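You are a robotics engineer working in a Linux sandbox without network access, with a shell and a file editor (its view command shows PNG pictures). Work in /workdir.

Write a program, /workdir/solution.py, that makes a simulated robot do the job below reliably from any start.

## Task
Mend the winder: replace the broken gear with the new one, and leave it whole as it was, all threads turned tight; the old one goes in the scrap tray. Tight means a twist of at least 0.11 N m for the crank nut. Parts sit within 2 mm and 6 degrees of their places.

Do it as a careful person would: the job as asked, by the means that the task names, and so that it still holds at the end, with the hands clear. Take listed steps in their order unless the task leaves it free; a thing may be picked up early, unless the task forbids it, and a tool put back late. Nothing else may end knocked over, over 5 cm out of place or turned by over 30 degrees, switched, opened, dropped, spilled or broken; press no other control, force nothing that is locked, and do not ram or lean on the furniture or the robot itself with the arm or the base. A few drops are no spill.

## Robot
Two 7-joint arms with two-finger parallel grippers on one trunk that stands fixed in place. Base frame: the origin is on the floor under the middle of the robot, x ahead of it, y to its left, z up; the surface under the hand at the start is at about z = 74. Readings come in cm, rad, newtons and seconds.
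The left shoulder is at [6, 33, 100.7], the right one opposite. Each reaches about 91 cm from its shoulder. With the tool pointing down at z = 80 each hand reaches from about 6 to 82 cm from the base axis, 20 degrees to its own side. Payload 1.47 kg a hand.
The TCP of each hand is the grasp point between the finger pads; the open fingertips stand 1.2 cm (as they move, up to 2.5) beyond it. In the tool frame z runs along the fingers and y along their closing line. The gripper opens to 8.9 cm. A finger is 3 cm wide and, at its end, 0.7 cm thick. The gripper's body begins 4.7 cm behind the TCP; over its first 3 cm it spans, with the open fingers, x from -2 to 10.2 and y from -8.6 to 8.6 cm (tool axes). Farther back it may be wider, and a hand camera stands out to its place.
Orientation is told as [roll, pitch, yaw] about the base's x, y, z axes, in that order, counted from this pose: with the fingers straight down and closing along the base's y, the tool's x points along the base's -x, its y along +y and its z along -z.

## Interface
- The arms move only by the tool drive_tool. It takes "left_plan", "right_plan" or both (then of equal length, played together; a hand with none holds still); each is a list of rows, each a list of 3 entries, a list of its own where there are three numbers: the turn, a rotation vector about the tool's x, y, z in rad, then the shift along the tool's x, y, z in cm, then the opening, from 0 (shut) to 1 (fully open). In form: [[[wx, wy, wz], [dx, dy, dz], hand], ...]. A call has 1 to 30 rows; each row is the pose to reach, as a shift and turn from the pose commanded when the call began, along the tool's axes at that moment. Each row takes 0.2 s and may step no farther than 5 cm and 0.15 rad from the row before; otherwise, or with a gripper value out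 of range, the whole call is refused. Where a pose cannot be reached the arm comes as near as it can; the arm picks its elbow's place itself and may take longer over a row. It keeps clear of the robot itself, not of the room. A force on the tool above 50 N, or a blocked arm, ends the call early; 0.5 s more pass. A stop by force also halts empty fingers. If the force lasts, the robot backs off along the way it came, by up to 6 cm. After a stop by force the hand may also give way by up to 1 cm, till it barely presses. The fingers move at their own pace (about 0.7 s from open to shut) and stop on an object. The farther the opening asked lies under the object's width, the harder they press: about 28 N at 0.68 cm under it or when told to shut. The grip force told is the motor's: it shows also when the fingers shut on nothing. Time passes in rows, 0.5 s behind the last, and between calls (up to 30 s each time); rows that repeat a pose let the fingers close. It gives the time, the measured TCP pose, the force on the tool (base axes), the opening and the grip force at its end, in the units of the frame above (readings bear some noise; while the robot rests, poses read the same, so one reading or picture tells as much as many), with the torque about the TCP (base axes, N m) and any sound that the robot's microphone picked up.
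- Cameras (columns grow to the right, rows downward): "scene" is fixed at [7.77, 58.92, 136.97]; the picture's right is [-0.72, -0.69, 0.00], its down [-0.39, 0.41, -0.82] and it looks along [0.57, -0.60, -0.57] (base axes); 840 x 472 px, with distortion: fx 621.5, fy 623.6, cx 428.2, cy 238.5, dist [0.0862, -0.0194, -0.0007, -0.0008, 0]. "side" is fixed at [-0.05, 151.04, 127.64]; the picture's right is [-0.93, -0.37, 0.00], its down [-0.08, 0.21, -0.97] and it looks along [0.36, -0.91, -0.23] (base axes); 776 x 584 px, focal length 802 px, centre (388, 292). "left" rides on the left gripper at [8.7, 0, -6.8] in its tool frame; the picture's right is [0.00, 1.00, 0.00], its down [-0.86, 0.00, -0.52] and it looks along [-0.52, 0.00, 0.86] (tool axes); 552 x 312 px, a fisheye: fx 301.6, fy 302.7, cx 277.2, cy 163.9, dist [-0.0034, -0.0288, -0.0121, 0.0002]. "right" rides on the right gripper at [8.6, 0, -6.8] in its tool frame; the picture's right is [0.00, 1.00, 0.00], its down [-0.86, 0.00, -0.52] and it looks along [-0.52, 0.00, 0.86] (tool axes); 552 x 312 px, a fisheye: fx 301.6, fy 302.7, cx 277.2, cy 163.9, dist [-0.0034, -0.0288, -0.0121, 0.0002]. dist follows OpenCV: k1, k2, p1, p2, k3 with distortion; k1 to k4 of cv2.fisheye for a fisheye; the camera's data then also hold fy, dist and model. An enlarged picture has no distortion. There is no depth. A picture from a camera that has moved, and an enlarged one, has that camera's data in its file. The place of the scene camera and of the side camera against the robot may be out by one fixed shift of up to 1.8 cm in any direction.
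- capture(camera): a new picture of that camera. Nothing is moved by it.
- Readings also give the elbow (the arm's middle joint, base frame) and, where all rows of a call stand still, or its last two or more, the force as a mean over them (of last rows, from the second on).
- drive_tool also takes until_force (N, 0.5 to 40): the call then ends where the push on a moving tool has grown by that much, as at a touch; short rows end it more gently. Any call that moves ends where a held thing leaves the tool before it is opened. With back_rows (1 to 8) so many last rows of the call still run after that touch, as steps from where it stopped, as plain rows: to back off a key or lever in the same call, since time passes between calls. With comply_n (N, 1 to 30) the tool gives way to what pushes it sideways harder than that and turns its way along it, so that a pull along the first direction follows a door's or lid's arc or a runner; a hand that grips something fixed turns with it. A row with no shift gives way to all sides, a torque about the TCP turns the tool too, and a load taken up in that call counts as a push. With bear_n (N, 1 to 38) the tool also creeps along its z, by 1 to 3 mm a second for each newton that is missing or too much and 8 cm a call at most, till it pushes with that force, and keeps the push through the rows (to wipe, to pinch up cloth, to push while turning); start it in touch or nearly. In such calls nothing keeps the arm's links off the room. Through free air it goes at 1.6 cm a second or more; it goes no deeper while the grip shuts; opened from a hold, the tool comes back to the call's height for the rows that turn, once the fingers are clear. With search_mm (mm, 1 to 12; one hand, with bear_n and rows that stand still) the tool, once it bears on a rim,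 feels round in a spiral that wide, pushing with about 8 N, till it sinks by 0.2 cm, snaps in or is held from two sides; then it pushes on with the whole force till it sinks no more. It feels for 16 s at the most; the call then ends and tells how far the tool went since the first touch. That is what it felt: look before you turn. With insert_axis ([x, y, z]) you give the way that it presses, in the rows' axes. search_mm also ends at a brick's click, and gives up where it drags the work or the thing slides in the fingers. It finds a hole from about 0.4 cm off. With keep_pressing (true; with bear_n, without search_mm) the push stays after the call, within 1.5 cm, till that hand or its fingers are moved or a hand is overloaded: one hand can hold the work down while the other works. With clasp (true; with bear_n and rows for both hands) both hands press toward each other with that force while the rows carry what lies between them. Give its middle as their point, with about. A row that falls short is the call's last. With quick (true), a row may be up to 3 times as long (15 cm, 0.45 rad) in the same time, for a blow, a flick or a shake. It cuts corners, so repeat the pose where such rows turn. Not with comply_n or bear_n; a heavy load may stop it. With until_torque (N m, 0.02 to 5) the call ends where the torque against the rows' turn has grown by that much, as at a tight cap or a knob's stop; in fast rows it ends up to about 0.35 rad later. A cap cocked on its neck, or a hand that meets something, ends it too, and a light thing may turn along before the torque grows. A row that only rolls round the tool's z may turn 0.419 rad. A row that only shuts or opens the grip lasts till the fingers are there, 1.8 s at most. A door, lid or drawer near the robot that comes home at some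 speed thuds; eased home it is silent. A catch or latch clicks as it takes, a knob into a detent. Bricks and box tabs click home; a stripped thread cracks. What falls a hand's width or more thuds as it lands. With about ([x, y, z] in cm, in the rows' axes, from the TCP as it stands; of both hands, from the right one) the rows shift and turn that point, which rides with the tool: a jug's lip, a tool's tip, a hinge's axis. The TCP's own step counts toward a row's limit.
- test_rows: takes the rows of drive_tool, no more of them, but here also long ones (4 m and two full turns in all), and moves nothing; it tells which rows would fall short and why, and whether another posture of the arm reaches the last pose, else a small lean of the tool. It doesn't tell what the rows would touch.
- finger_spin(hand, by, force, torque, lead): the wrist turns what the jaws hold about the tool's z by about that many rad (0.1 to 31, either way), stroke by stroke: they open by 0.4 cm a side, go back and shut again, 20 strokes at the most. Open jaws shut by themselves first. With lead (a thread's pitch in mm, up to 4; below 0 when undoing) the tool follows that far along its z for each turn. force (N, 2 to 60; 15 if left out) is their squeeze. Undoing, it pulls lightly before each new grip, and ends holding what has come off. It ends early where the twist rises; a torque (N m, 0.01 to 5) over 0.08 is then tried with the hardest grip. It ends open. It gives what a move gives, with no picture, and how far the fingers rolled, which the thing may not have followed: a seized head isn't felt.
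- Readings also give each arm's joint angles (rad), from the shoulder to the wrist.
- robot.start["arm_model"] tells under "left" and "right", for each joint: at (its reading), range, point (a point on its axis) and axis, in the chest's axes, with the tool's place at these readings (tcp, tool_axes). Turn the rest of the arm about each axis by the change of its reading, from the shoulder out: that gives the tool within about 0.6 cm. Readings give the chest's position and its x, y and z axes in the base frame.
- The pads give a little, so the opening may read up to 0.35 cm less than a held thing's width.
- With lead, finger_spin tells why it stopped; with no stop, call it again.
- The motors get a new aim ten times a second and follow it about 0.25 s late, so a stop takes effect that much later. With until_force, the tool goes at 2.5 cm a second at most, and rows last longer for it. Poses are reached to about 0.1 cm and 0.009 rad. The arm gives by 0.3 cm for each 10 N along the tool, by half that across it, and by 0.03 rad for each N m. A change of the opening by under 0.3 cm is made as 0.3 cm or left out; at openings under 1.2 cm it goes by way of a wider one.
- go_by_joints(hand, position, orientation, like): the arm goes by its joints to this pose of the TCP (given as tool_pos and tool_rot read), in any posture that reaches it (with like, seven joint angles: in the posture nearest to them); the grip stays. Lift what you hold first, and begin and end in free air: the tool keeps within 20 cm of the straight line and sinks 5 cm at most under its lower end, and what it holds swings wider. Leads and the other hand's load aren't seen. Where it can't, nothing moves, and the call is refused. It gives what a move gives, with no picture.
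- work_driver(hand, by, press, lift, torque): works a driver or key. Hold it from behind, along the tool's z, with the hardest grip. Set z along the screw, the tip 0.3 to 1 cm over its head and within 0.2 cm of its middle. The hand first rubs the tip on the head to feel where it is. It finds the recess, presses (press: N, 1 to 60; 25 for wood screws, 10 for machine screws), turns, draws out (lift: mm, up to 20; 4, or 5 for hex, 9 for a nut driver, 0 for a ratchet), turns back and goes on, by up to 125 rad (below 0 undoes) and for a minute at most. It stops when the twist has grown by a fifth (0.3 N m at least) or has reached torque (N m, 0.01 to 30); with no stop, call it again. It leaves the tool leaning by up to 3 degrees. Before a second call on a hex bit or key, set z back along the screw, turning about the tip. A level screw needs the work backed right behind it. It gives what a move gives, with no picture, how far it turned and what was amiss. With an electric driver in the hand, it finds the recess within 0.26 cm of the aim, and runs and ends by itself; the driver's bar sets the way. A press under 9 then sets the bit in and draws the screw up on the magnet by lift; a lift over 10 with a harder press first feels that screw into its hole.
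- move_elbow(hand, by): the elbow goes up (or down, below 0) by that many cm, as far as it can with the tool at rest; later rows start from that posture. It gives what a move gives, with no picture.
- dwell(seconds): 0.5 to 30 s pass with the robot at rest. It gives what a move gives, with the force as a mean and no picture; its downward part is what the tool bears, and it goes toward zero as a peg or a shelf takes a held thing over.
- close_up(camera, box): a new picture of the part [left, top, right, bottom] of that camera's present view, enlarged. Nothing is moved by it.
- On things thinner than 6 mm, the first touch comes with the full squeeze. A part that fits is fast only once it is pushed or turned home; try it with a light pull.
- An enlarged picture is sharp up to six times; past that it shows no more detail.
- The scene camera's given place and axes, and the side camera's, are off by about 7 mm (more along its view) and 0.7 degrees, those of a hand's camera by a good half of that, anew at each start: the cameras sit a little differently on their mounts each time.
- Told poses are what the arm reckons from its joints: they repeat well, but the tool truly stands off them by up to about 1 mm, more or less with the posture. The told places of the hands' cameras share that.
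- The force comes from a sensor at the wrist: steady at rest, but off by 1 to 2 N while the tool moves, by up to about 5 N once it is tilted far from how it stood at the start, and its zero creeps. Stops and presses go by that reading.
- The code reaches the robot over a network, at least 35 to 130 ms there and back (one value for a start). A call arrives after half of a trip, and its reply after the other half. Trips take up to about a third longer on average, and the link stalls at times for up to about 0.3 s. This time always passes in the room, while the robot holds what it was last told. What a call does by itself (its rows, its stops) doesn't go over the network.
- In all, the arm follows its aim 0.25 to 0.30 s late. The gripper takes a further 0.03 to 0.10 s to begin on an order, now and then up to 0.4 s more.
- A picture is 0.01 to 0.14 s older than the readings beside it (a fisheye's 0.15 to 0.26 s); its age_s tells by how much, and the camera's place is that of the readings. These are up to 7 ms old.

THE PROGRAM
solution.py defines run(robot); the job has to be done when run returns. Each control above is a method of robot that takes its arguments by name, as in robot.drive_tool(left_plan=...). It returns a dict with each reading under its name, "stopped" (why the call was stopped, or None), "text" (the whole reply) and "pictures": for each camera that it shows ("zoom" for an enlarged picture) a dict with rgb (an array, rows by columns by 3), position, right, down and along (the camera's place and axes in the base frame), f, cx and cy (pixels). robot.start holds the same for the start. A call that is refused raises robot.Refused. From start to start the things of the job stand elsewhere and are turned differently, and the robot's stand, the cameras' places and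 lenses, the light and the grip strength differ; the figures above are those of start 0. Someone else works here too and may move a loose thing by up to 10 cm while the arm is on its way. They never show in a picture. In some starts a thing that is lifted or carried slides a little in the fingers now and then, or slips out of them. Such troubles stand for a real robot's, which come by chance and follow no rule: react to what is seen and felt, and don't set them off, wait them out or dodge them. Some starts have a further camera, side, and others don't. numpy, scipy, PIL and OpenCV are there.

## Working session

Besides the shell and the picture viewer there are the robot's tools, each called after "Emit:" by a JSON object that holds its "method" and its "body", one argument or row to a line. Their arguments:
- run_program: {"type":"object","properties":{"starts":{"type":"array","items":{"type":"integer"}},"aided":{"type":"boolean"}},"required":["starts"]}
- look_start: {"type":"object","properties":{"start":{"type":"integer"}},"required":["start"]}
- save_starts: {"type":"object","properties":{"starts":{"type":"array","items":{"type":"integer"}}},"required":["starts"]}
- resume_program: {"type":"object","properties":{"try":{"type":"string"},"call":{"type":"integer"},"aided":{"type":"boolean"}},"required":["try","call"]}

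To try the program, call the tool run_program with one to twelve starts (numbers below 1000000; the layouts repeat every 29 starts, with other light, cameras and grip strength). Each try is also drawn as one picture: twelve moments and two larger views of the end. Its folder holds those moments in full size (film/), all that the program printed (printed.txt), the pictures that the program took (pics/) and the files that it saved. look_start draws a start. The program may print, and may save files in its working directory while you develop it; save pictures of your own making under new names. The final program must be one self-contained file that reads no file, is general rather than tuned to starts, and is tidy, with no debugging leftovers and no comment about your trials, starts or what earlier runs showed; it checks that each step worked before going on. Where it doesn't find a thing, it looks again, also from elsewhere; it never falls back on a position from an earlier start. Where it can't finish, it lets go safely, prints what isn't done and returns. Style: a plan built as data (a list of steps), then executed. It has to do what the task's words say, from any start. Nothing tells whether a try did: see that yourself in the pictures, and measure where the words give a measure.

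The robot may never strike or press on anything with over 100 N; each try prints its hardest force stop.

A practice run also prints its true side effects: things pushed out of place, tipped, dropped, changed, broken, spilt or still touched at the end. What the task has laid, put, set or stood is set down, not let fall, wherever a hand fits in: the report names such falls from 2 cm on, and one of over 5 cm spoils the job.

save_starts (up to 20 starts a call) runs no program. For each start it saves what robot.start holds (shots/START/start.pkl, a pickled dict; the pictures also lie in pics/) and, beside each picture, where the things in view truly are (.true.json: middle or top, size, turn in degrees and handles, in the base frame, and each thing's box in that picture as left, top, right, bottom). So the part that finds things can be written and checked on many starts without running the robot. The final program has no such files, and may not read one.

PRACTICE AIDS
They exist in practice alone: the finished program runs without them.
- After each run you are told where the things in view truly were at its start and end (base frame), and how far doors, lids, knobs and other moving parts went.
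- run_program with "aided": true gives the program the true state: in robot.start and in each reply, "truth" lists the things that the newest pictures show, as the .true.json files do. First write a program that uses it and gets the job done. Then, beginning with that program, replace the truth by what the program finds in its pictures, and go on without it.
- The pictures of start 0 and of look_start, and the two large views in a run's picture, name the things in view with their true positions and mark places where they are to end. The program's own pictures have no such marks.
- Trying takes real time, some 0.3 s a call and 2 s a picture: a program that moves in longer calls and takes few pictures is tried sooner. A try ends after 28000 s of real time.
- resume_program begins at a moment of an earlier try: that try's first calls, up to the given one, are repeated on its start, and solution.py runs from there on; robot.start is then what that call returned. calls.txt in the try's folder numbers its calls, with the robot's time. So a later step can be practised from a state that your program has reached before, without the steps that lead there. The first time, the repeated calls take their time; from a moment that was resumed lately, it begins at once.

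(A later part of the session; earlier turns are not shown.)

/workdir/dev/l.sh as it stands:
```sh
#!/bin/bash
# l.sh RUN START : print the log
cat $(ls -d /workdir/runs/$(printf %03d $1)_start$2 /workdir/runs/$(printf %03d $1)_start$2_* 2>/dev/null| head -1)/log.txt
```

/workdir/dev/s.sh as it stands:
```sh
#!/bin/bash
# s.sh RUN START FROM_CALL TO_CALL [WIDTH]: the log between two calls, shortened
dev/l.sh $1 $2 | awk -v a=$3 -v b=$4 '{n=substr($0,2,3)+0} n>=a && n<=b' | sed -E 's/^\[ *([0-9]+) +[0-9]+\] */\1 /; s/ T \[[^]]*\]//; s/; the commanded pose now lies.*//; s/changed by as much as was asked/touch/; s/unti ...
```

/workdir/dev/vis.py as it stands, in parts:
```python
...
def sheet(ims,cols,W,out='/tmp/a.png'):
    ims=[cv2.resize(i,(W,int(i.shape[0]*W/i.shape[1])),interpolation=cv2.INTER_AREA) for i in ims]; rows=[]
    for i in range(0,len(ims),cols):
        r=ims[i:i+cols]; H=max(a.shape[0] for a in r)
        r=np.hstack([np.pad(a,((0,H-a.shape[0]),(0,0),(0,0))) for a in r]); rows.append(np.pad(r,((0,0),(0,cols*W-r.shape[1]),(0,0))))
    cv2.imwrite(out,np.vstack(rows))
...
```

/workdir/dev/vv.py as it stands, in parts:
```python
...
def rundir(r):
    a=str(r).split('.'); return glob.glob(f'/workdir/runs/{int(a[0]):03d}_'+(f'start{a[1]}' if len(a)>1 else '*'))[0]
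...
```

Emit:
{"method": "run_program", "body": {
  "starts": [30,33,36,37,39,40,42,43,44,46,51,56],
  "aided": true
}}

```text
start 30: the program ran to its end; ended at 1270 s after 415 calls; force stops 0; side effects: none; picture: runs/029_start30/film.png
truly, at the start (base frame, cm): winder base middle [63.8, 19.9, 80.1], turned -93.0 degrees; new gear middle [71.1, -14.5, 76.4], turned 44.0 degrees; spindle pinion middle [64.0, 24.6, 78.3], turned -93.0 degrees; gear guard middle [63.7, 18.8, 78.8], turned -93.0 degrees; winder crank middle [63.4, 13.2, 80.7], turned -93.0 degrees; winding cone middle [64.0, 24.6, 83.3], turned -93.0 degrees; crank nut middle [63.5, 15.0, 80.9], turned -93.0 degrees; broken gear middle [63.5, 15.0, 78.3], turned -93.0 degrees; scrap tray top [52.7, -1.8, 75.2], turned 9.0 degrees; scrap tray middle [52.7, -1.8, 75.8], turned -81.0 degrees; winder parts board middle [59.4, 18.7, 74.4], turned -90.0 degrees
truly, at the end (base frame, cm): winder base middle [63.3, 20.0, 80.1], turned -95.0 degrees; new gear middle [62.9, 15.2, 78.3], turned 86.0 degrees; spindle pinion middle [63.7, 24.7, 78.3], turned -101.0 degrees; gear guard middle [63.2, 19.0, 78.8], turned -95.0 degrees; winder crank middle [62.7, 13.4, 80.7], turned -94.0 degrees; winding cone middle [63.7, 24.8, 83.3], turned -101.0 degrees; crank nut middle [62.9, 15.1, 80.9], turned 135.0 degrees; broken gear middle [52.8, -1.8, 76.8], turned -93.0 degrees; scrap tray top [52.7, -1.8, 75.2], turned 9.0 degrees; lavender soap middle [57.0, 70.0, 75.0], turned -95.0 degrees; winder parts board middle [59.4, 18.8, 74.4], turned -90.0 degrees; cedar ring middle [58.0, 78.0, 74.8], turned 90.0 degrees
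the cone slipped out of the left hand; looking again
the nut slipped out of the left hand; looking again
the fingers did not close on the nut; looking again
the right arm fell short; looking again
the new gear slipped out of the right hand; looking again
calls 415 pictures 94 t 1270 real 2262

start 33: the program ran to its end; ended at 632 s after 170 calls; force stops 0; side effects: none; picture: runs/029_start33/film.png
truly, at the start (base frame, cm): winder base middle [61.8, 10.5, 80.1], turned -75.0 degrees; new gear middle [70.9, -32.3, 76.4], turned -132.0 degrees; gear guard middle [62.1, 9.4, 78.8], turned -75.0 degrees; winder crank middle [63.5, 3.9, 80.7], turned -75.0 degrees; winding cone middle [60.6, 15.0, 83.3], turned -75.0 degrees; crank nut middle [63.1, 5.7, 80.9], turned -75.0 degrees; broken gear middle [63.1, 5.7, 78.3], turned -75.0 degrees; scrap tray top [65.9, -14.9, 75.2], turned -50.0 degrees; scrap tray middle [65.9, -14.9, 75.8], turned -140.0 degrees; winder parts board middle [63.4, -3.7, 74.4], turned -90.0 degrees; lavender soap middle [62.0, 50.0, 75.0], turned -95.0 degrees
truly, at the end (base frame, cm): winder base middle [61.8, 10.5, 80.1], turned -75.0 degrees; new gear middle [70.9, -32.3, 76.4], turned -132.0 degrees; spindle pinion middle [60.7, 15.0, 78.3], turned -76.0 degrees; gear guard middle [62.1, 9.4, 78.8], turned -75.0 degrees; winder crank middle [63.5, 4.0, 80.7], turned -75.0 degrees; winding cone middle [44.9, -3.8, 78.7], turned -76.0 degrees; crank nut middle [64.8, 9.0, 79.3], turned -47.0 degrees; broken gear middle [63.1, 5.7, 78.3], turned -75.0 degrees; scrap tray top [65.9, -14.9, 75.2], turned -50.0 degrees; folded jumper middle [45.4, 65.5, 78.3], turned -89.0 degrees; lavender soap middle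 [62.0, 50.0, 75.0], turned -95.0 degrees; folded jumper middle [46.0, 66.3, 75.8], turned -91.0 degrees; cedar ring middle [63.0, 58.0, 74.8], turned 90.0 degrees; woollens tray middle [43.5, 68.5, 75.1], turned -90.0 degrees; scrap tray middle [65.9, -14.9, 75.8], turned -140.0 degrees
the cone slipped out of the left hand; looking again
the nut slipped out of the left hand; looking again
no hand can stand the nut up; looking again
no hand can stand the nut up; looking again
no hand can stand the nut up; looking again
no hand can stand the nut up; looking again
no hand can stand the nut up; looking again
no hand can stand the nut up; looking again
no hand can stand the nut up; looking again
no hand can stand the nut up; looking again
no hand can stand the nut up; looking again
no hand can stand the nut up; looking again
no hand can stand the nut up; looking again
Stopped: no attempt with the nut worked. Not done: unscrew the crank nut, take the crank off, take the guard off, lay the broken gear in the scrap tray, see how the small wheels stand, put the new gear on, put the guard on, put the crank on, screw the crank nut tight, put the cone on, see that the crank points as it did.
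calls 170 pictures 57 t 632 real 1310

start 36: the program ran to its end; ended at 1058 s after 300 calls; force stops 0; side effects: none; picture: runs/029_start36/film.png
truly, at the start (base frame, cm): winder base middle [62.1, 5.8, 80.1], turned -100.0 degrees; new gear middle [69.8, -21.7, 76.4], turned 96.0 degrees; gear guard middle [61.9, 4.7, 78.8], turned -100.0 degrees; winder crank middle [61.0, -0.9, 80.7], turned -100.0 degrees; winding cone middle [62.8, 10.4, 83.3], turned -100.0 degrees; crank nut middle [61.3, 0.9, 80.9], turned -100.0 degrees; broken gear middle [61.3, 0.9, 78.3], turned -100.0 degrees; scrap tray top [50.7, -18.0, 75.2], turned -64.0 degrees; scrap tray middle [50.7, -18.0, 75.8], turned -154.0 degrees; winder parts board middle [59.1, 0.3, 74.4], turned -93.0 degrees
truly, at the end (base frame, cm): winder base middle [62.0, 5.8, 80.1], turned -100.0 degrees; new gear middle [61.2, 0.9, 78.3], turned 81.0 degrees; gear guard middle [61.9, 4.6, 78.8], turned -99.0 degrees; winder crank middle [60.9, -0.9, 80.7], turned -99.0 degrees; winding cone middle [62.8, 10.4, 83.3], turned -99.0 degrees; crank nut middle [61.2, 0.9, 80.9], turned -108.0 degrees; broken gear middle [50.8, -18.0, 76.8], turned -100.0 degrees; scrap tray top [50.7, -18.0, 75.2], turned -64.0 degrees; lavender soap middle [57.0, 55.0, 75.0], turned -95.0 degrees; cedar ring middle [58.0, 63.0, 74.8], turned 90.0 degrees; folded jumper middle [40.4, 70.5, 78.3], turned -89.0 degrees; folded jumper middle [41.0, 71.3, 75.8], turned -91.0 degrees; scrap tray middle [50.7, -18.0, 75.8], turned -154.0 degrees; woollens tray middle [38.5, 73.5, 75.1], turned -90.0 degrees
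the nut slipped out of the left hand; looking again
the guard slipped out of the left hand; looking again
the guard slipped out of the left hand; looking again
the guard slipped out of the right hand; looking again
the crank is not where it was; looking again
calls 300 pictures 71 t 1058 real 1988

start 37: the program ran to its end; ended at 1051 s after 296 calls; force stops 0; side effects: none; picture: runs/029_start37/film.png
truly, at the start (base frame, cm): winder base middle [55.4, 22.8, 80.1], turned -108.0 degrees; new gear middle [70.1, -9.5, 76.4], turned 33.0 degrees; gear guard middle [55.0, 21.8, 78.8], turned -108.0 degrees; winder crank middle [53.3, 16.5, 80.7], turned -108.0 degrees; winding cone middle [56.9, 27.3, 83.3], turned -108.0 degrees; crank nut middle [53.8, 18.2, 80.9], turned -108.0 degrees; broken gear middle [53.8, 18.2, 78.3], turned -108.0 degrees; scrap tray top [54.1, 4.1, 75.2], turned -87.0 degrees; scrap tray middle [54.1, 4.1, 75.8], turned -177.0 degrees; winder parts board middle [57.7, 17.7, 74.4], turned -85.0 degrees
truly, at the end (base frame, cm): winder base middle [55.4, 22.7, 80.1], turned -108.0 degrees; new gear middle [53.8, 18.1, 78.3], turned 72.0 degrees; gear guard middle [55.0, 21.7, 78.8], turned -108.0 degrees; winder crank middle [53.3, 16.3, 80.7], turned -108.0 degrees; winding cone middle [56.8, 27.1, 83.3], turned -107.0 degrees; crank nut middle [53.8, 18.1, 80.9], turned -101.0 degrees; broken gear middle [54.1, 4.1, 76.8], turned -108.0 degrees; scrap tray top [54.1, 4.1, 75.2], turned -87.0 degrees; winder parts board middle [57.7, 17.7, 74.4], turned -85.0 degrees; lavender soap middle [57.0, 75.0, 75.0], turned -95.0 degrees
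the guard slipped out of the left hand; looking again
the broken gear slipped out of the left hand; looking again
the guard slipped out of the left hand; looking again
the guard slipped out of the left hand; looking again
calls 296 pictures 69 t 1051 real 1906

start 39: the program ran to its end; ended at 954 s after 362 calls; force stops 0; side effects: none; picture: runs/029_start39/film.png
truly, at the start (base frame, cm): winder base middle [62.4, 21.6, 80.1], turned -102.0 degrees; new gear middle [72.0, -24.9, 76.2], turned 159.0 degrees; gear guard middle [62.1, 20.5, 78.8], turned -102.0 degrees; winder crank middle [60.9, 15.0, 80.7], turned -102.0 degrees; winding cone middle [63.3, 26.2, 83.3], turned -102.0 degrees; crank nut middle [61.3, 16.8, 80.9], turned -102.0 degrees; broken gear middle [61.3, 16.8, 78.3], turned -102.0 degrees; scrap tray top [60.4, -3.8, 75.2], turned 88.0 degrees; scrap tray middle [60.4, -3.8, 75.8], turned -2.0 degrees; winder parts board middle [63.0, 9.7, 74.4], turned -89.0 degrees
truly, at the end (base frame, cm): winder base middle [62.3, 21.6, 80.1], turned -102.0 degrees; new gear middle [51.8, 15.0, 76.4], turned 20.0 degrees; idler gear middle [62.6, 22.7, 77.2], turned -102.0 degrees; spindle pinion middle [63.3, 26.1, 78.3], turned -102.0 degrees; gear guard middle [42.8, 21.5, 74.9], turned -102.0 degrees; winder crank middle [72.9, 19.8, 76.9], turned -90.0 degrees; winding cone middle [58.6, 37.7, 79.5], turned -102.0 degrees; crank nut middle [52.8, 23.5, 75.5], turned -95.0 degrees; broken gear middle [60.4, -3.7, 76.8], turned -101.0 degrees; scrap tray top [60.4, -3.8, 75.2], turned 88.0 degrees; lavender soap middle [62.0, 65.0, 75.0], turned -95.0 degrees; folded jumper middle [45.4, 80.5, 78.3], turned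 -89.0 degrees; cedar ring middle [63.0, 73.0, 74.8], turned 90.0 degrees; folded jumper middle [46.0, 81.3, 75.8], turned -91.0 degrees
the right camera does not show the new gear; looking again
the new gear slipped out of the right hand; looking again
the fingers did not close on the new gear; looking again
the fingers did not close on the new gear; looking again
the fingers did not close on the new gear; looking again
the fingers did not close on the new gear; looking again
the fingers did not close on the new gear; looking again
the fingers did not close on the new gear; looking again
the fingers did not close on the new gear; looking again
the fingers did not close on the new gear; looking again
the fingers did not close on the new gear; looking again
the fingers did not close on the new gear; looking again
Stopped: no attempt with the new gear worked. Not done: put the new gear on, put the guard on, put the crank on, screw the crank nut tight, put the cone on, see that the crank points as it did.
calls 362 pictures 110 t 954 real 1531

start 40: the program ran to its end; ended at 1179 s after 343 calls; force stops 0; side effects: none; picture: runs/029_start40/film.png
truly, at the start (base frame, cm): winder base middle [58.4, 21.7, 80.1], turned -70.0 degrees; new gear middle [65.3, -18.9, 76.4], turned 59.0 degrees; gear guard middle [58.8, 20.7, 78.8], turned -70.0 degrees; winder crank middle [60.7, 15.4, 80.7], turned -70.0 degrees; winding cone middle [56.8, 26.1, 83.3], turned -70.0 degrees; crank nut middle [60.1, 17.1, 80.9], turned -70.0 degrees; broken gear middle [60.1, 17.1, 78.3], turned -70.0 degrees; scrap tray top [51.9, 0.9, 75.2], turned 162.0 degrees; scrap tray middle [51.9, 0.9, 75.8], turned 72.0 degrees; lavender soap middle [57.0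, 65.0, 75.0], turned -95.0 degrees; winder parts board middle [58.6, 12.4, 74.4], turned -86.0 degrees
truly, at the end (base frame, cm): winder base middle [58.4, 21.7, 80.1], turned -70.0 degrees; new gear middle [60.1, 17.1, 78.3], turned 110.0 degrees; gear guard middle [58.8, 20.7, 78.8], turned -70.0 degrees; winder crank middle [60.7, 15.4, 80.7], turned -70.0 degrees; winding cone middle [56.8, 26.2, 83.3], turned -69.0 degrees; crank nut middle [60.1, 17.1, 80.9], turned -64.0 degrees; broken gear middle [52.0, 0.9, 76.8], turned -70.0 degrees; scrap tray top [51.9, 0.9, 75.2], turned 162.0 degrees; lavender soap middle [57.0, 65.0, 75.0], turned -95.0 degrees; cedar ring middle [58.0, 73.0, 74.8], turned 90.0 degrees; folded jumper middle [40.4, 80.5, 78.3], turned -89.0 degrees; folded jumper middle [41.0, 81.3, 75.8], turned -91.0 degrees; winder parts board middle [58.6, 12.4, 74.4], turned -86.0 degrees
the guard slipped out of the left hand; looking again
the new gear slipped out of the right hand; looking again
the guard slipped out of the left hand; looking again
the crank slipped out of the left hand; looking again
the crank is not where it was; looking again
calls 343 pictures 90 t 1179 real 2110

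start 42: the program ran to its end; ended at 962 s after 293 calls; force stops 0; side effects: none; picture: runs/029_start42/film.png
truly, at the start (base frame, cm): winder base middle [67.2, 5.9, 80.1], turned -113.0 degrees; new gear middle [79.5, -29.4, 76.4], turned -99.0 degrees; gear guard middle [66.8, 4.9, 78.8], turned -113.0 degrees; winder crank middle [64.6, -0.3, 80.7], turned -113.0 degrees; winding cone middle [69.0, 10.2, 83.3], turned -113.0 degrees; crank nut middle [65.3, 1.4, 80.9], turned -113.0 degrees; broken gear middle [65.3, 1.4, 78.3], turned -113.0 degrees; scrap tray top [66.2, -16.0, 75.2], turned 155.0 degrees; scrap tray middle [66.2, -16.0, 75.8], turned 65.0 degrees; winder parts board middle [69.1, -4.9, 74.4], turned -85.0 degrees
truly, at the end (base frame, cm): winder base middle [67.2, 5.9, 80.1], turned -113.0 degrees; new gear middle [65.3, 1.4, 78.3], turned -23.0 degrees; gear guard middle [66.8, 4.9, 78.8], turned -113.0 degrees; winder crank middle [64.6, -0.3, 80.7], turned -113.0 degrees; winding cone middle [69.0, 10.3, 83.3], turned -113.0 degrees; crank nut middle [65.3, 1.4, 80.9], turned 32.0 degrees; broken gear middle [66.2, -16.0, 76.8], turned -112.0 degrees; scrap tray top [66.2, -16.0, 75.2], turned 155.0 degrees; folded jumper middle [50.4, 70.5, 78.3], turned -89.0 degrees; lavender soap middle [67.0, 55.0, 75.0], turned -95.0 degrees; folded jumper middle [51.0, 71.3, 75.8], turned -91.0 degrees; woollens tray middle [48.5, 73.5, 75.1], turned -90.0 degrees; cedar ring middle [68.0, 63.0, 74.8], turned 90.0 degrees; scrap tray middle [66.2, -16.0, 75.8], turned 65.0 degrees
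the broken gear slipped out of the right hand; looking again
the new gear slipped out of the right hand; looking again
the new gear slipped out of the left hand; looking again
calls 293 pictures 66 t 962 real 1620

start 43: the program ran to its end; ended at 943 s after 294 calls; force stops 0; side effects: none; picture: runs/029_start43/film.png
truly, at the start (base frame, cm): winder base middle [62.6, 22.6, 80.1], turned -91.0 degrees; new gear middle [68.2, -4.4, 76.4], turned 9.0 degrees; gear guard middle [62.5, 21.5, 78.8], turned -91.0 degrees; winder crank middle [62.4, 15.9, 80.7], turned -91.0 degrees; winding cone middle [62.7, 27.3, 83.3], turned -91.0 degrees; crank nut middle [62.4, 17.7, 80.9], turned -91.0 degrees; broken gear middle [62.4, 17.7, 78.3], turned -91.0 degrees; scrap tray top [49.2, 1.0, 75.2], turned -74.0 degrees; scrap tray middle [49.2, 1.0, 75.8], turned -164.0 degrees; winder parts board middle [58.4, 13.1, 74.4], turned -92.0 degrees; winder leaflet middle [86.0, 17.8, 87.3], turned -88.0 degrees
truly, at the end (base frame, cm): winder base middle [62.6, 22.6, 80.1], turned -92.0 degrees; new gear middle [62.4, 17.7, 78.3], turned -4.0 degrees; gear guard middle [62.6, 21.4, 78.8], turned -92.0 degrees; winder crank middle [62.4, 15.9, 80.7], turned -94.0 degrees; winding cone middle [62.7, 27.2, 83.3], turned -105.0 degrees; crank nut middle [62.4, 17.6, 80.9], turned 111.0 degrees; broken gear middle [49.7, 0.8, 76.8], turned -92.0 degrees; scrap tray top [49.2, 1.0, 75.2], turned -74.0 degrees; lavender soap middle [57.0, 70.0, 75.0], turned -95.0 degrees; winder parts board middle [58.4, 13.1, 74.4], turned -92.0 degrees; cedar ring middle [58.0, 78.0, 74.8], turned 90.0 degrees
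the new gear slipped out of the left hand; looking again
the new gear slipped out of the left hand; looking again
the fingers did not close on the crank; looking again
the cone slipped out of the left hand; looking again
the cone slipped out of the left hand; looking again
calls 294 pictures 66 t 943 real 1692

start 44: the program ran to its end; ended at 968 s after 296 calls; force stops 0; side effects: none; picture: runs/029_start44/film.png
truly, at the start (base frame, cm): winder base middle [62.4, 7.7, 80.1], turned -101.0 degrees; new gear middle [73.1, -19.8, 76.4], turned 50.0 degrees; gear guard middle [62.1, 6.6, 78.8], turned -101.0 degrees; winder crank middle [61.1, 1.1, 80.7], turned -101.0 degrees; winding cone middle [63.3, 12.3, 83.3], turned -101.0 degrees; crank nut middle [61.4, 2.9, 80.9], turned -101.0 degrees; broken gear middle [61.4, 2.9, 78.3], turned -101.0 degrees; scrap tray top [59.0, -16.8, 75.2], turned 4.0 degrees; winder parts board middle [63.0, 4.7, 74.4], turned -86.0 degrees; scrap tray middle [59.0, -16.8, 75.8], turned -86.0 degrees
truly, at the end (base frame, cm): winder base middle [62.2, 7.6, 80.1], turned -102.0 degrees; new gear middle [61.2, 2.8, 78.3], turned 81.0 degrees; gear guard middle [62.0, 6.5, 78.8], turned -102.0 degrees; winder crank middle [61.0, 1.0, 80.7], turned -99.0 degrees; winding cone middle [63.2, 12.2, 83.3], turned -105.0 degrees; crank nut middle [61.2, 2.8, 80.9], turned 153.0 degrees; broken gear middle [59.0, -16.9, 76.8], turned -99.0 degrees; scrap tray top [59.0, -16.8, 75.2], turned 4.0 degrees; lavender soap middle [62.0, 60.0, 75.0], turned -95.0 degrees; folded jumper middle [45.4, 75.5, 78.3], turned -89.0 degrees; cedar ring middle [63.0, 68.0, 74.8], turned 90.0 degrees; folded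 jumper middle [46.0, 76.3, 75.8], turned -91.0 degrees; scrap tray middle [59.0, -16.8, 75.8], turned -86.0 degrees; woollens tray middle [43.5, 78.5, 75.1], turned -90.0 degrees
the broken gear slipped out of the right hand; looking again
the broken gear slipped out of the right hand; looking again
the broken gear slipped out of the right hand; looking again
the nut slipped out of the left hand; looking again
calls 296 pictures 67 t 968 real 1699

start 46: the program ran to its end; ended at 1076 s after 339 calls; force stops 0; side effects: none; picture: runs/029_start46/film.png
truly, at the start (base frame, cm): winder base middle [69.6, 15.2, 80.1], turned -73.0 degrees; new gear middle [77.5, -22.9, 76.4], turned 14.0 degrees; spindle pinion middle [68.3, 19.7, 78.3], turned -73.0 degrees; gear guard middle [69.9, 14.1, 78.8], turned -73.0 degrees; winder crank middle [71.5, 8.8, 80.7], turned -73.0 degrees; winding cone middle [68.3, 19.7, 83.3], turned -73.0 degrees; crank nut middle [71.0, 10.5, 80.9], turned -73.0 degrees; broken gear middle [71.0, 10.5, 78.3], turned -73.0 degrees; scrap tray top [62.1, -13.5, 75.2], turned -4.0 degrees; scrap tray middle [62.1, -13.5, 75.8], turned -94.0 degrees
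truly, at the end (base frame, cm): winder base middle [69.6, 15.2, 80.1], turned -73.0 degrees; new gear middle [71.0, 10.5, 78.3], turned 19.0 degrees; spindle pinion middle [68.3, 19.7, 78.3], turned -73.0 degrees; gear guard middle [69.9, 14.2, 78.8], turned -73.0 degrees; winder crank middle [71.6, 8.8, 80.7], turned -71.0 degrees; winding cone middle [68.3, 19.7, 83.3], turned -74.0 degrees; crank nut middle [71.0, 10.5, 80.9], turned -6.0 degrees; broken gear middle [62.2, -13.5, 76.8], turned -72.0 degrees; scrap tray top [62.1, -13.5, 75.2], turned -4.0 degrees; lavender soap middle [67.0, 65.0, 75.0], turned -95.0 degrees; folded jumper middle [50.4, 80.5, 78.3], turned -89.0 degrees; scrap tray middle [62.1, -13.5, 75.8], turned -94.0 degrees; folded jumper middle [51.0, 81.3, 75.8], turned -91.0 degrees; cedar ring middle [68.0, 73.0, 74.8], turned 90.0 degrees
the nut slipped out of the left hand; looking again
the guard slipped out of the left hand; looking again
the broken gear slipped out of the left hand; looking again
the broken gear slipped out of the left hand; looking again
calls 339 pictures 74 t 1076 real 1923

start 51: the program ran to its end; ended at 918 s after 285 calls; force stops 0; side effects: none; picture: runs/029_start51/film.png
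truly, at the start (base frame, cm): winder base middle [64.3, 9.9, 80.1], turned -103.0 degrees; new gear middle [68.6, -23.2, 76.4], turned 152.0 degrees; gear guard middle [64.1, 8.8, 78.8], turned -103.0 degrees; winder crank middle [62.8, 3.4, 80.7], turned -103.0 degrees; winding cone middle [65.4, 14.5, 83.3], turned -103.0 degrees; crank nut middle [63.2, 5.1, 80.9], turned -103.0 degrees; broken gear middle [63.2, 5.1, 78.3], turned -103.0 degrees; scrap tray top [55.0, -13.8, 75.2], turned -7.0 degrees; scrap tray middle [55.0, -13.8, 75.8], turned -97.0 degrees; winder parts board middle [62.9, 6.7, 74.4], turned -97.0 degrees
truly, at the end (base frame, cm): winder base middle [64.2, 9.9, 80.1], turned -104.0 degrees; new gear middle [63.1, 5.1, 78.3], turned 166.0 degrees; gear guard middle [64.0, 8.8, 78.8], turned -104.0 degrees; winder crank middle [62.7, 3.4, 80.7], turned -104.0 degrees; winding cone middle [65.4, 14.5, 83.3], turned -104.0 degrees; crank nut middle [63.1, 5.1, 80.9], turned 36.0 degrees; broken gear middle [55.0, -13.6, 76.8], turned -103.0 degrees; scrap tray top [55.0, -13.8, 75.2], turned -7.0 degrees; lavender soap middle [62.0, 60.0, 75.0], turned -95.0 degrees; folded jumper middle [45.4, 75.5, 78.3], turned -89.0 degrees; cedar ring middle [63.0, 68.0, 74.8], turned 90.0 degrees; folded jumper middle [46.0, 76.3, 75.8], turned -91.0 degrees; scrap tray middle [55.0, -13.8, 75.8], turned -97.0 degrees; woollens tray middle [43.5, 78.5, 75.1], turned -90.0 degrees
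the nut slipped out of the left hand; looking again
the nut slipped out of the left hand; looking again
the nut slipped out of the left hand; looking again
the nut slipped out of the left hand; looking again
calls 285 pictures 65 t 918 real 1564

start 56: the program ran to its end; ended at 206 s after 108 calls; force stops 0; side effects: none; picture: runs/029_start56/film.png
truly, at the start (base frame, cm): winder base middle [72.1, 13.9, 80.1], turned -99.0 degrees; new gear middle [78.8, -11.1, 76.4], turned 92.0 degrees; spindle pinion middle [72.8, 18.5, 78.3], turned -99.0 degrees; gear guard middle [71.9, 12.8, 78.8], turned -99.0 degrees; winder crank middle [71.0, 7.2, 80.7], turned -99.0 degrees; winding cone middle [72.8, 18.5, 83.3], turned -99.0 degrees; crank nut middle [71.3, 9.0, 80.9], turned -99.0 degrees; broken gear middle [71.3, 9.0, 78.3], turned -99.0 degrees; scrap tray top [62.6, -6.2, 75.2], turned -1.0 degrees; scrap tray middle [62.6, -6.2, 75.8], turned -91.0 degrees
truly, at the end (base frame, cm): winder base middle [72.1, 13.9, 80.1], turned -99.0 degrees; new gear middle [78.8, -11.1, 76.4], turned 92.0 degrees; spindle pinion middle [72.8, 18.5, 78.3], turned -99.0 degrees; gear guard middle [71.9, 12.8, 78.8], turned -99.0 degrees; winder crank middle [71.0, 7.2, 80.7], turned -99.0 degrees; winding cone middle [72.8, 18.5, 83.3], turned -99.0 degrees; crank nut middle [71.3, 9.0, 80.9], turned -99.0 degrees; broken gear middle [71.3, 9.0, 78.3], turned -99.0 degrees; scrap tray top [62.6, -6.2, 75.2], turned -1.0 degrees; lavender soap middle [67.0, 70.0, 75.0], turned -95.0 degrees
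Stopped: the winder is nowhere to be seen. Not done: take the cone off, unscrew the crank nut, take the crank off, take the guard off, lay the broken gear in the scrap tray, see how the small wheels stand, put the new gear on, put the guard on, put the crank on, screw the crank nut tight, put the cone on, see that the crank points as it did.
calls 108 pictures 35 t 206 real 318
```

```bash
cd /workdir; dev/s.sh 29 56 0 30 170 | grep -v "fit in sightings" | sed -E 's/ F \[[^]]*\]//; s/ J \[[^]]*\]//; s/ next.*//' | head -30; python - <<'EOF'
exec(open('/workdir/dev/vv.py').read().split("if __name__")[0])
print(sorted(os.listdir(rundir('29.56')+'/pics'))[:8])
ims=[cv2.imread(f) for f in sorted(glob.glob(rundir('29.56')+'/pics/000_*.png')) if 'left' in f or 'right' in f]+[cv2.imread(f) for f in sorted(glob.glob(rundir('29.56')+'/o00[1-4]*.jpg'))[:4]]
sheet(ims,3,500)
EOF
```

```text
0 survey
0 fit in survey v[0, 0] score 0.34 n427 [42.15 8.52 74.00] y-89.6 t0.0
0 locate winder
0 inspect winder
0 withdraw right
1 . r 13  -> [44.0, -45.09, 97.76] [0.002, -0.002, -1.049] o 8.89  
2 . l 2  -> [38.03, 26.33, 108.35] [-0.002, -0.002, 0.002] o 8.89  
3 . l go_by  {'position': [38.03, 26.33, 108.35], 'orientation': [-0.002, -0.002, 0.002], 'like': [0, 0.3, 0, 2.143, 0, 1.682, -2.33]} -> [38.01, 26.29, 108.35] [0.0, -0.
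4 . l 7  -> [45.15, 17.88, 95.94] [0.0, 0.005, 0.267] o 8.89  
5 fit winder v[1] (False,) score 0.10 n1453 flat [50.92 22.74 74.80] y64.9 t0.0 | err [-23.25   4.4    0.  ] dyaw 163.9 tilt 0 0.6s
5 hunt winder
6 . l 3  -> [43.53, 17.42, 93.21] [0.0, 0.003, 0.267] o 8.89  
7 sight winder v[2] [49.18 19.07 76.  ] 1s 0.06 [39.36 28.73 74.84] y177.3 t2.0 | err [-27.66  14.57  -0.14] dyaw -83.7 tilt 0
8 . l 13  -> [49.35, 13.33, 93.22] [0.004, 0.0, 1.573] o 8.89  
9 sight winder v[3] [49.18 19.07 76.  ] 1s 0.06 [49.10 29.46 75.35] y89.3 t1.0 | err [-23.01  10.73   0.62] dyaw -171.7 tilt 0
10 . l 5  -> [50.17, 20.76, 93.22] [0.004, 0.0, 1.573] o 8.89  
11 sight winder v[4] [50.02 26.58 76.  ] 1s 0.09 [41.78 23.46 75.30] y-170.1 t1.9 | err [-25.35  10.29   0.38] dyaw -71.1 tilt 0
12 . l 8  -> [50.28, 2.72, 93.27] [-0.002, 0.005, 1.573] o 8.89  
13 sight winder v[5] [50.15  8.58 76.  ] 1s 0.20 [58.80 13.23 75.08] y100.2 t1.2 | err [-12.54  -5.46   0.33] dyaw -160.8 tilt 0
14 . l 10  -> [32.17, 20.66, 93.23] [-0.003, -0.002, 1.572] o 8.89  
15 sight winder v[6] [32.02 26.45 76.  ] 1s 0.21 [23.92 28.61 74.28] y88.9 t1.2 | err [-48.35   9.73  -0.6 ] dyaw -172.1 tilt 0
16 . l 2  -> [32.18, 20.64, 93.23] [-0.003, -0.002, 1.572] o 8.89  
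17 . l go_by  {'position': [32.18, 20.64, 93.23], 'orientation': [-0.003, -0.002, 1.572], 'like': [0, 0.3, 0, 2.679, 0, 1.086, -0.923]} -> [32.21, 20.64, 93.19] [-0.002, 
18 . l 8  -> [32.23, 2.66, 93.27] [0.002, 0.002, 1.574] o 8.89  
19 sight winder v[7] [32.15  8.45 76.  ] 1s 0.23 [24.69 18.57 74.77] y90.6 t2.8 | err [-47.4    0.04   0.21] dyaw -170.4 tilt 0
20 . l 14  -> [50.01, 38.81, 93.27] [0.002, 0.002, 1.574] o 8.89  
21 sight winder v[8] [49.89 44.58 76.  ] 1s 0.13 [49.78 30.47 74.96] y-92.3 t0.3 | err [-22.14  21.44   0.18] dyaw 6.7 tilt 0
22 . l 18  -> [50.39, -15.27, 93.34] [0.002, 0.002, 1.574] o 8.89  
23 sight winder v[9] [50.28 -9.42 76.  ] 1s 0.11 [49.46 -13.93 74.95] y-100.3 t0.8 | err [-21.75 -22.94   0.07] dyaw -1.3 tilt 0
24 . l 19  -> [33.53, 38.86, 93.16] [-0.003, 0.002, 1.84] o 8.89  
['000_left.json', '000_left.png', '000_right.json', '000_right.png', '000_scene.json', '000_scene.png', '000_side.json', '000_side.png']
```

View /tmp/a.png

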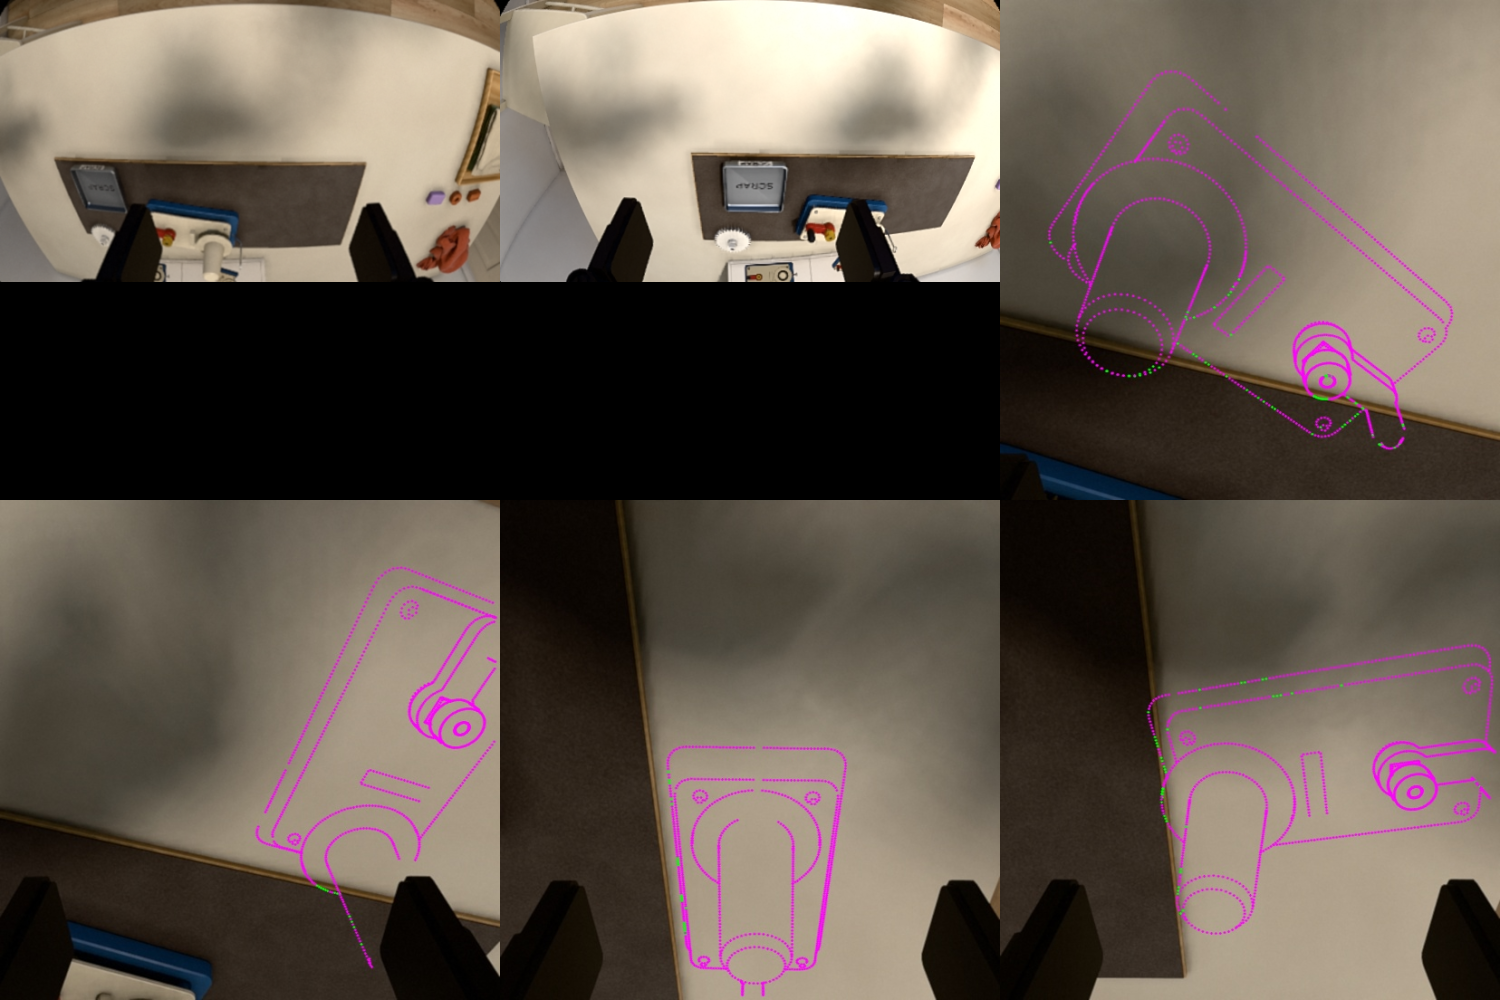

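```bash
cd /workdir; mkdir -p bak/src_029 && cp src/*.py bak/src_029/; wc -l src/*.py; ls dev; cat dev/build.sh; ls runs | tail -15
```

```text
  197 src/a_geometry.py
  176 src/b_parts.py
  244 src/c_vision.py
  271 src/d_hand.py
  179 src/e_bench.py
  695 src/f_job.py
 1762 total
b1.py
build.sh
c1.py
d1.py
d2.py
debug.py
drop.py
e1.py
e10.py
e11.py
e2.py
e3.py
e4.py
e5.py
e6.py
e7.py
e8.py
e9.py
ed.py
f1.py
g1.py
g2.py
h1.py
h2.py
hunt.py
l.sh
lay.py
lib0.py
log.sh
m1.py
m2.py
m3.py
m4.py
m5.py
m6.py
mont.py
mount0.pkl
mv.py
n1.py
p1.py
p2.py
resume.py
s.sh
samples.pkl
sheet.py
vis.py
vv.py
x1.py
x2.py
x3.py
#!/bin/bash
cd /workdir
cat src/[a-z]_*.py > /tmp/final.py
if [ "$1" = final ]; then cp /tmp/final.py solution.py; else cat /tmp/final.py dev/debug.py $1 > solution.py; fi
python -c "import ast;ast.parse(open('solution.py').read())"; wc -l /tmp/final.py
028_start27
028_start28
028_start31
029_start30
029_start33
029_start36
029_start37
029_start39
029_start40
029_start42
029_start43
029_start44
029_start46
029_start51
029_start56
```

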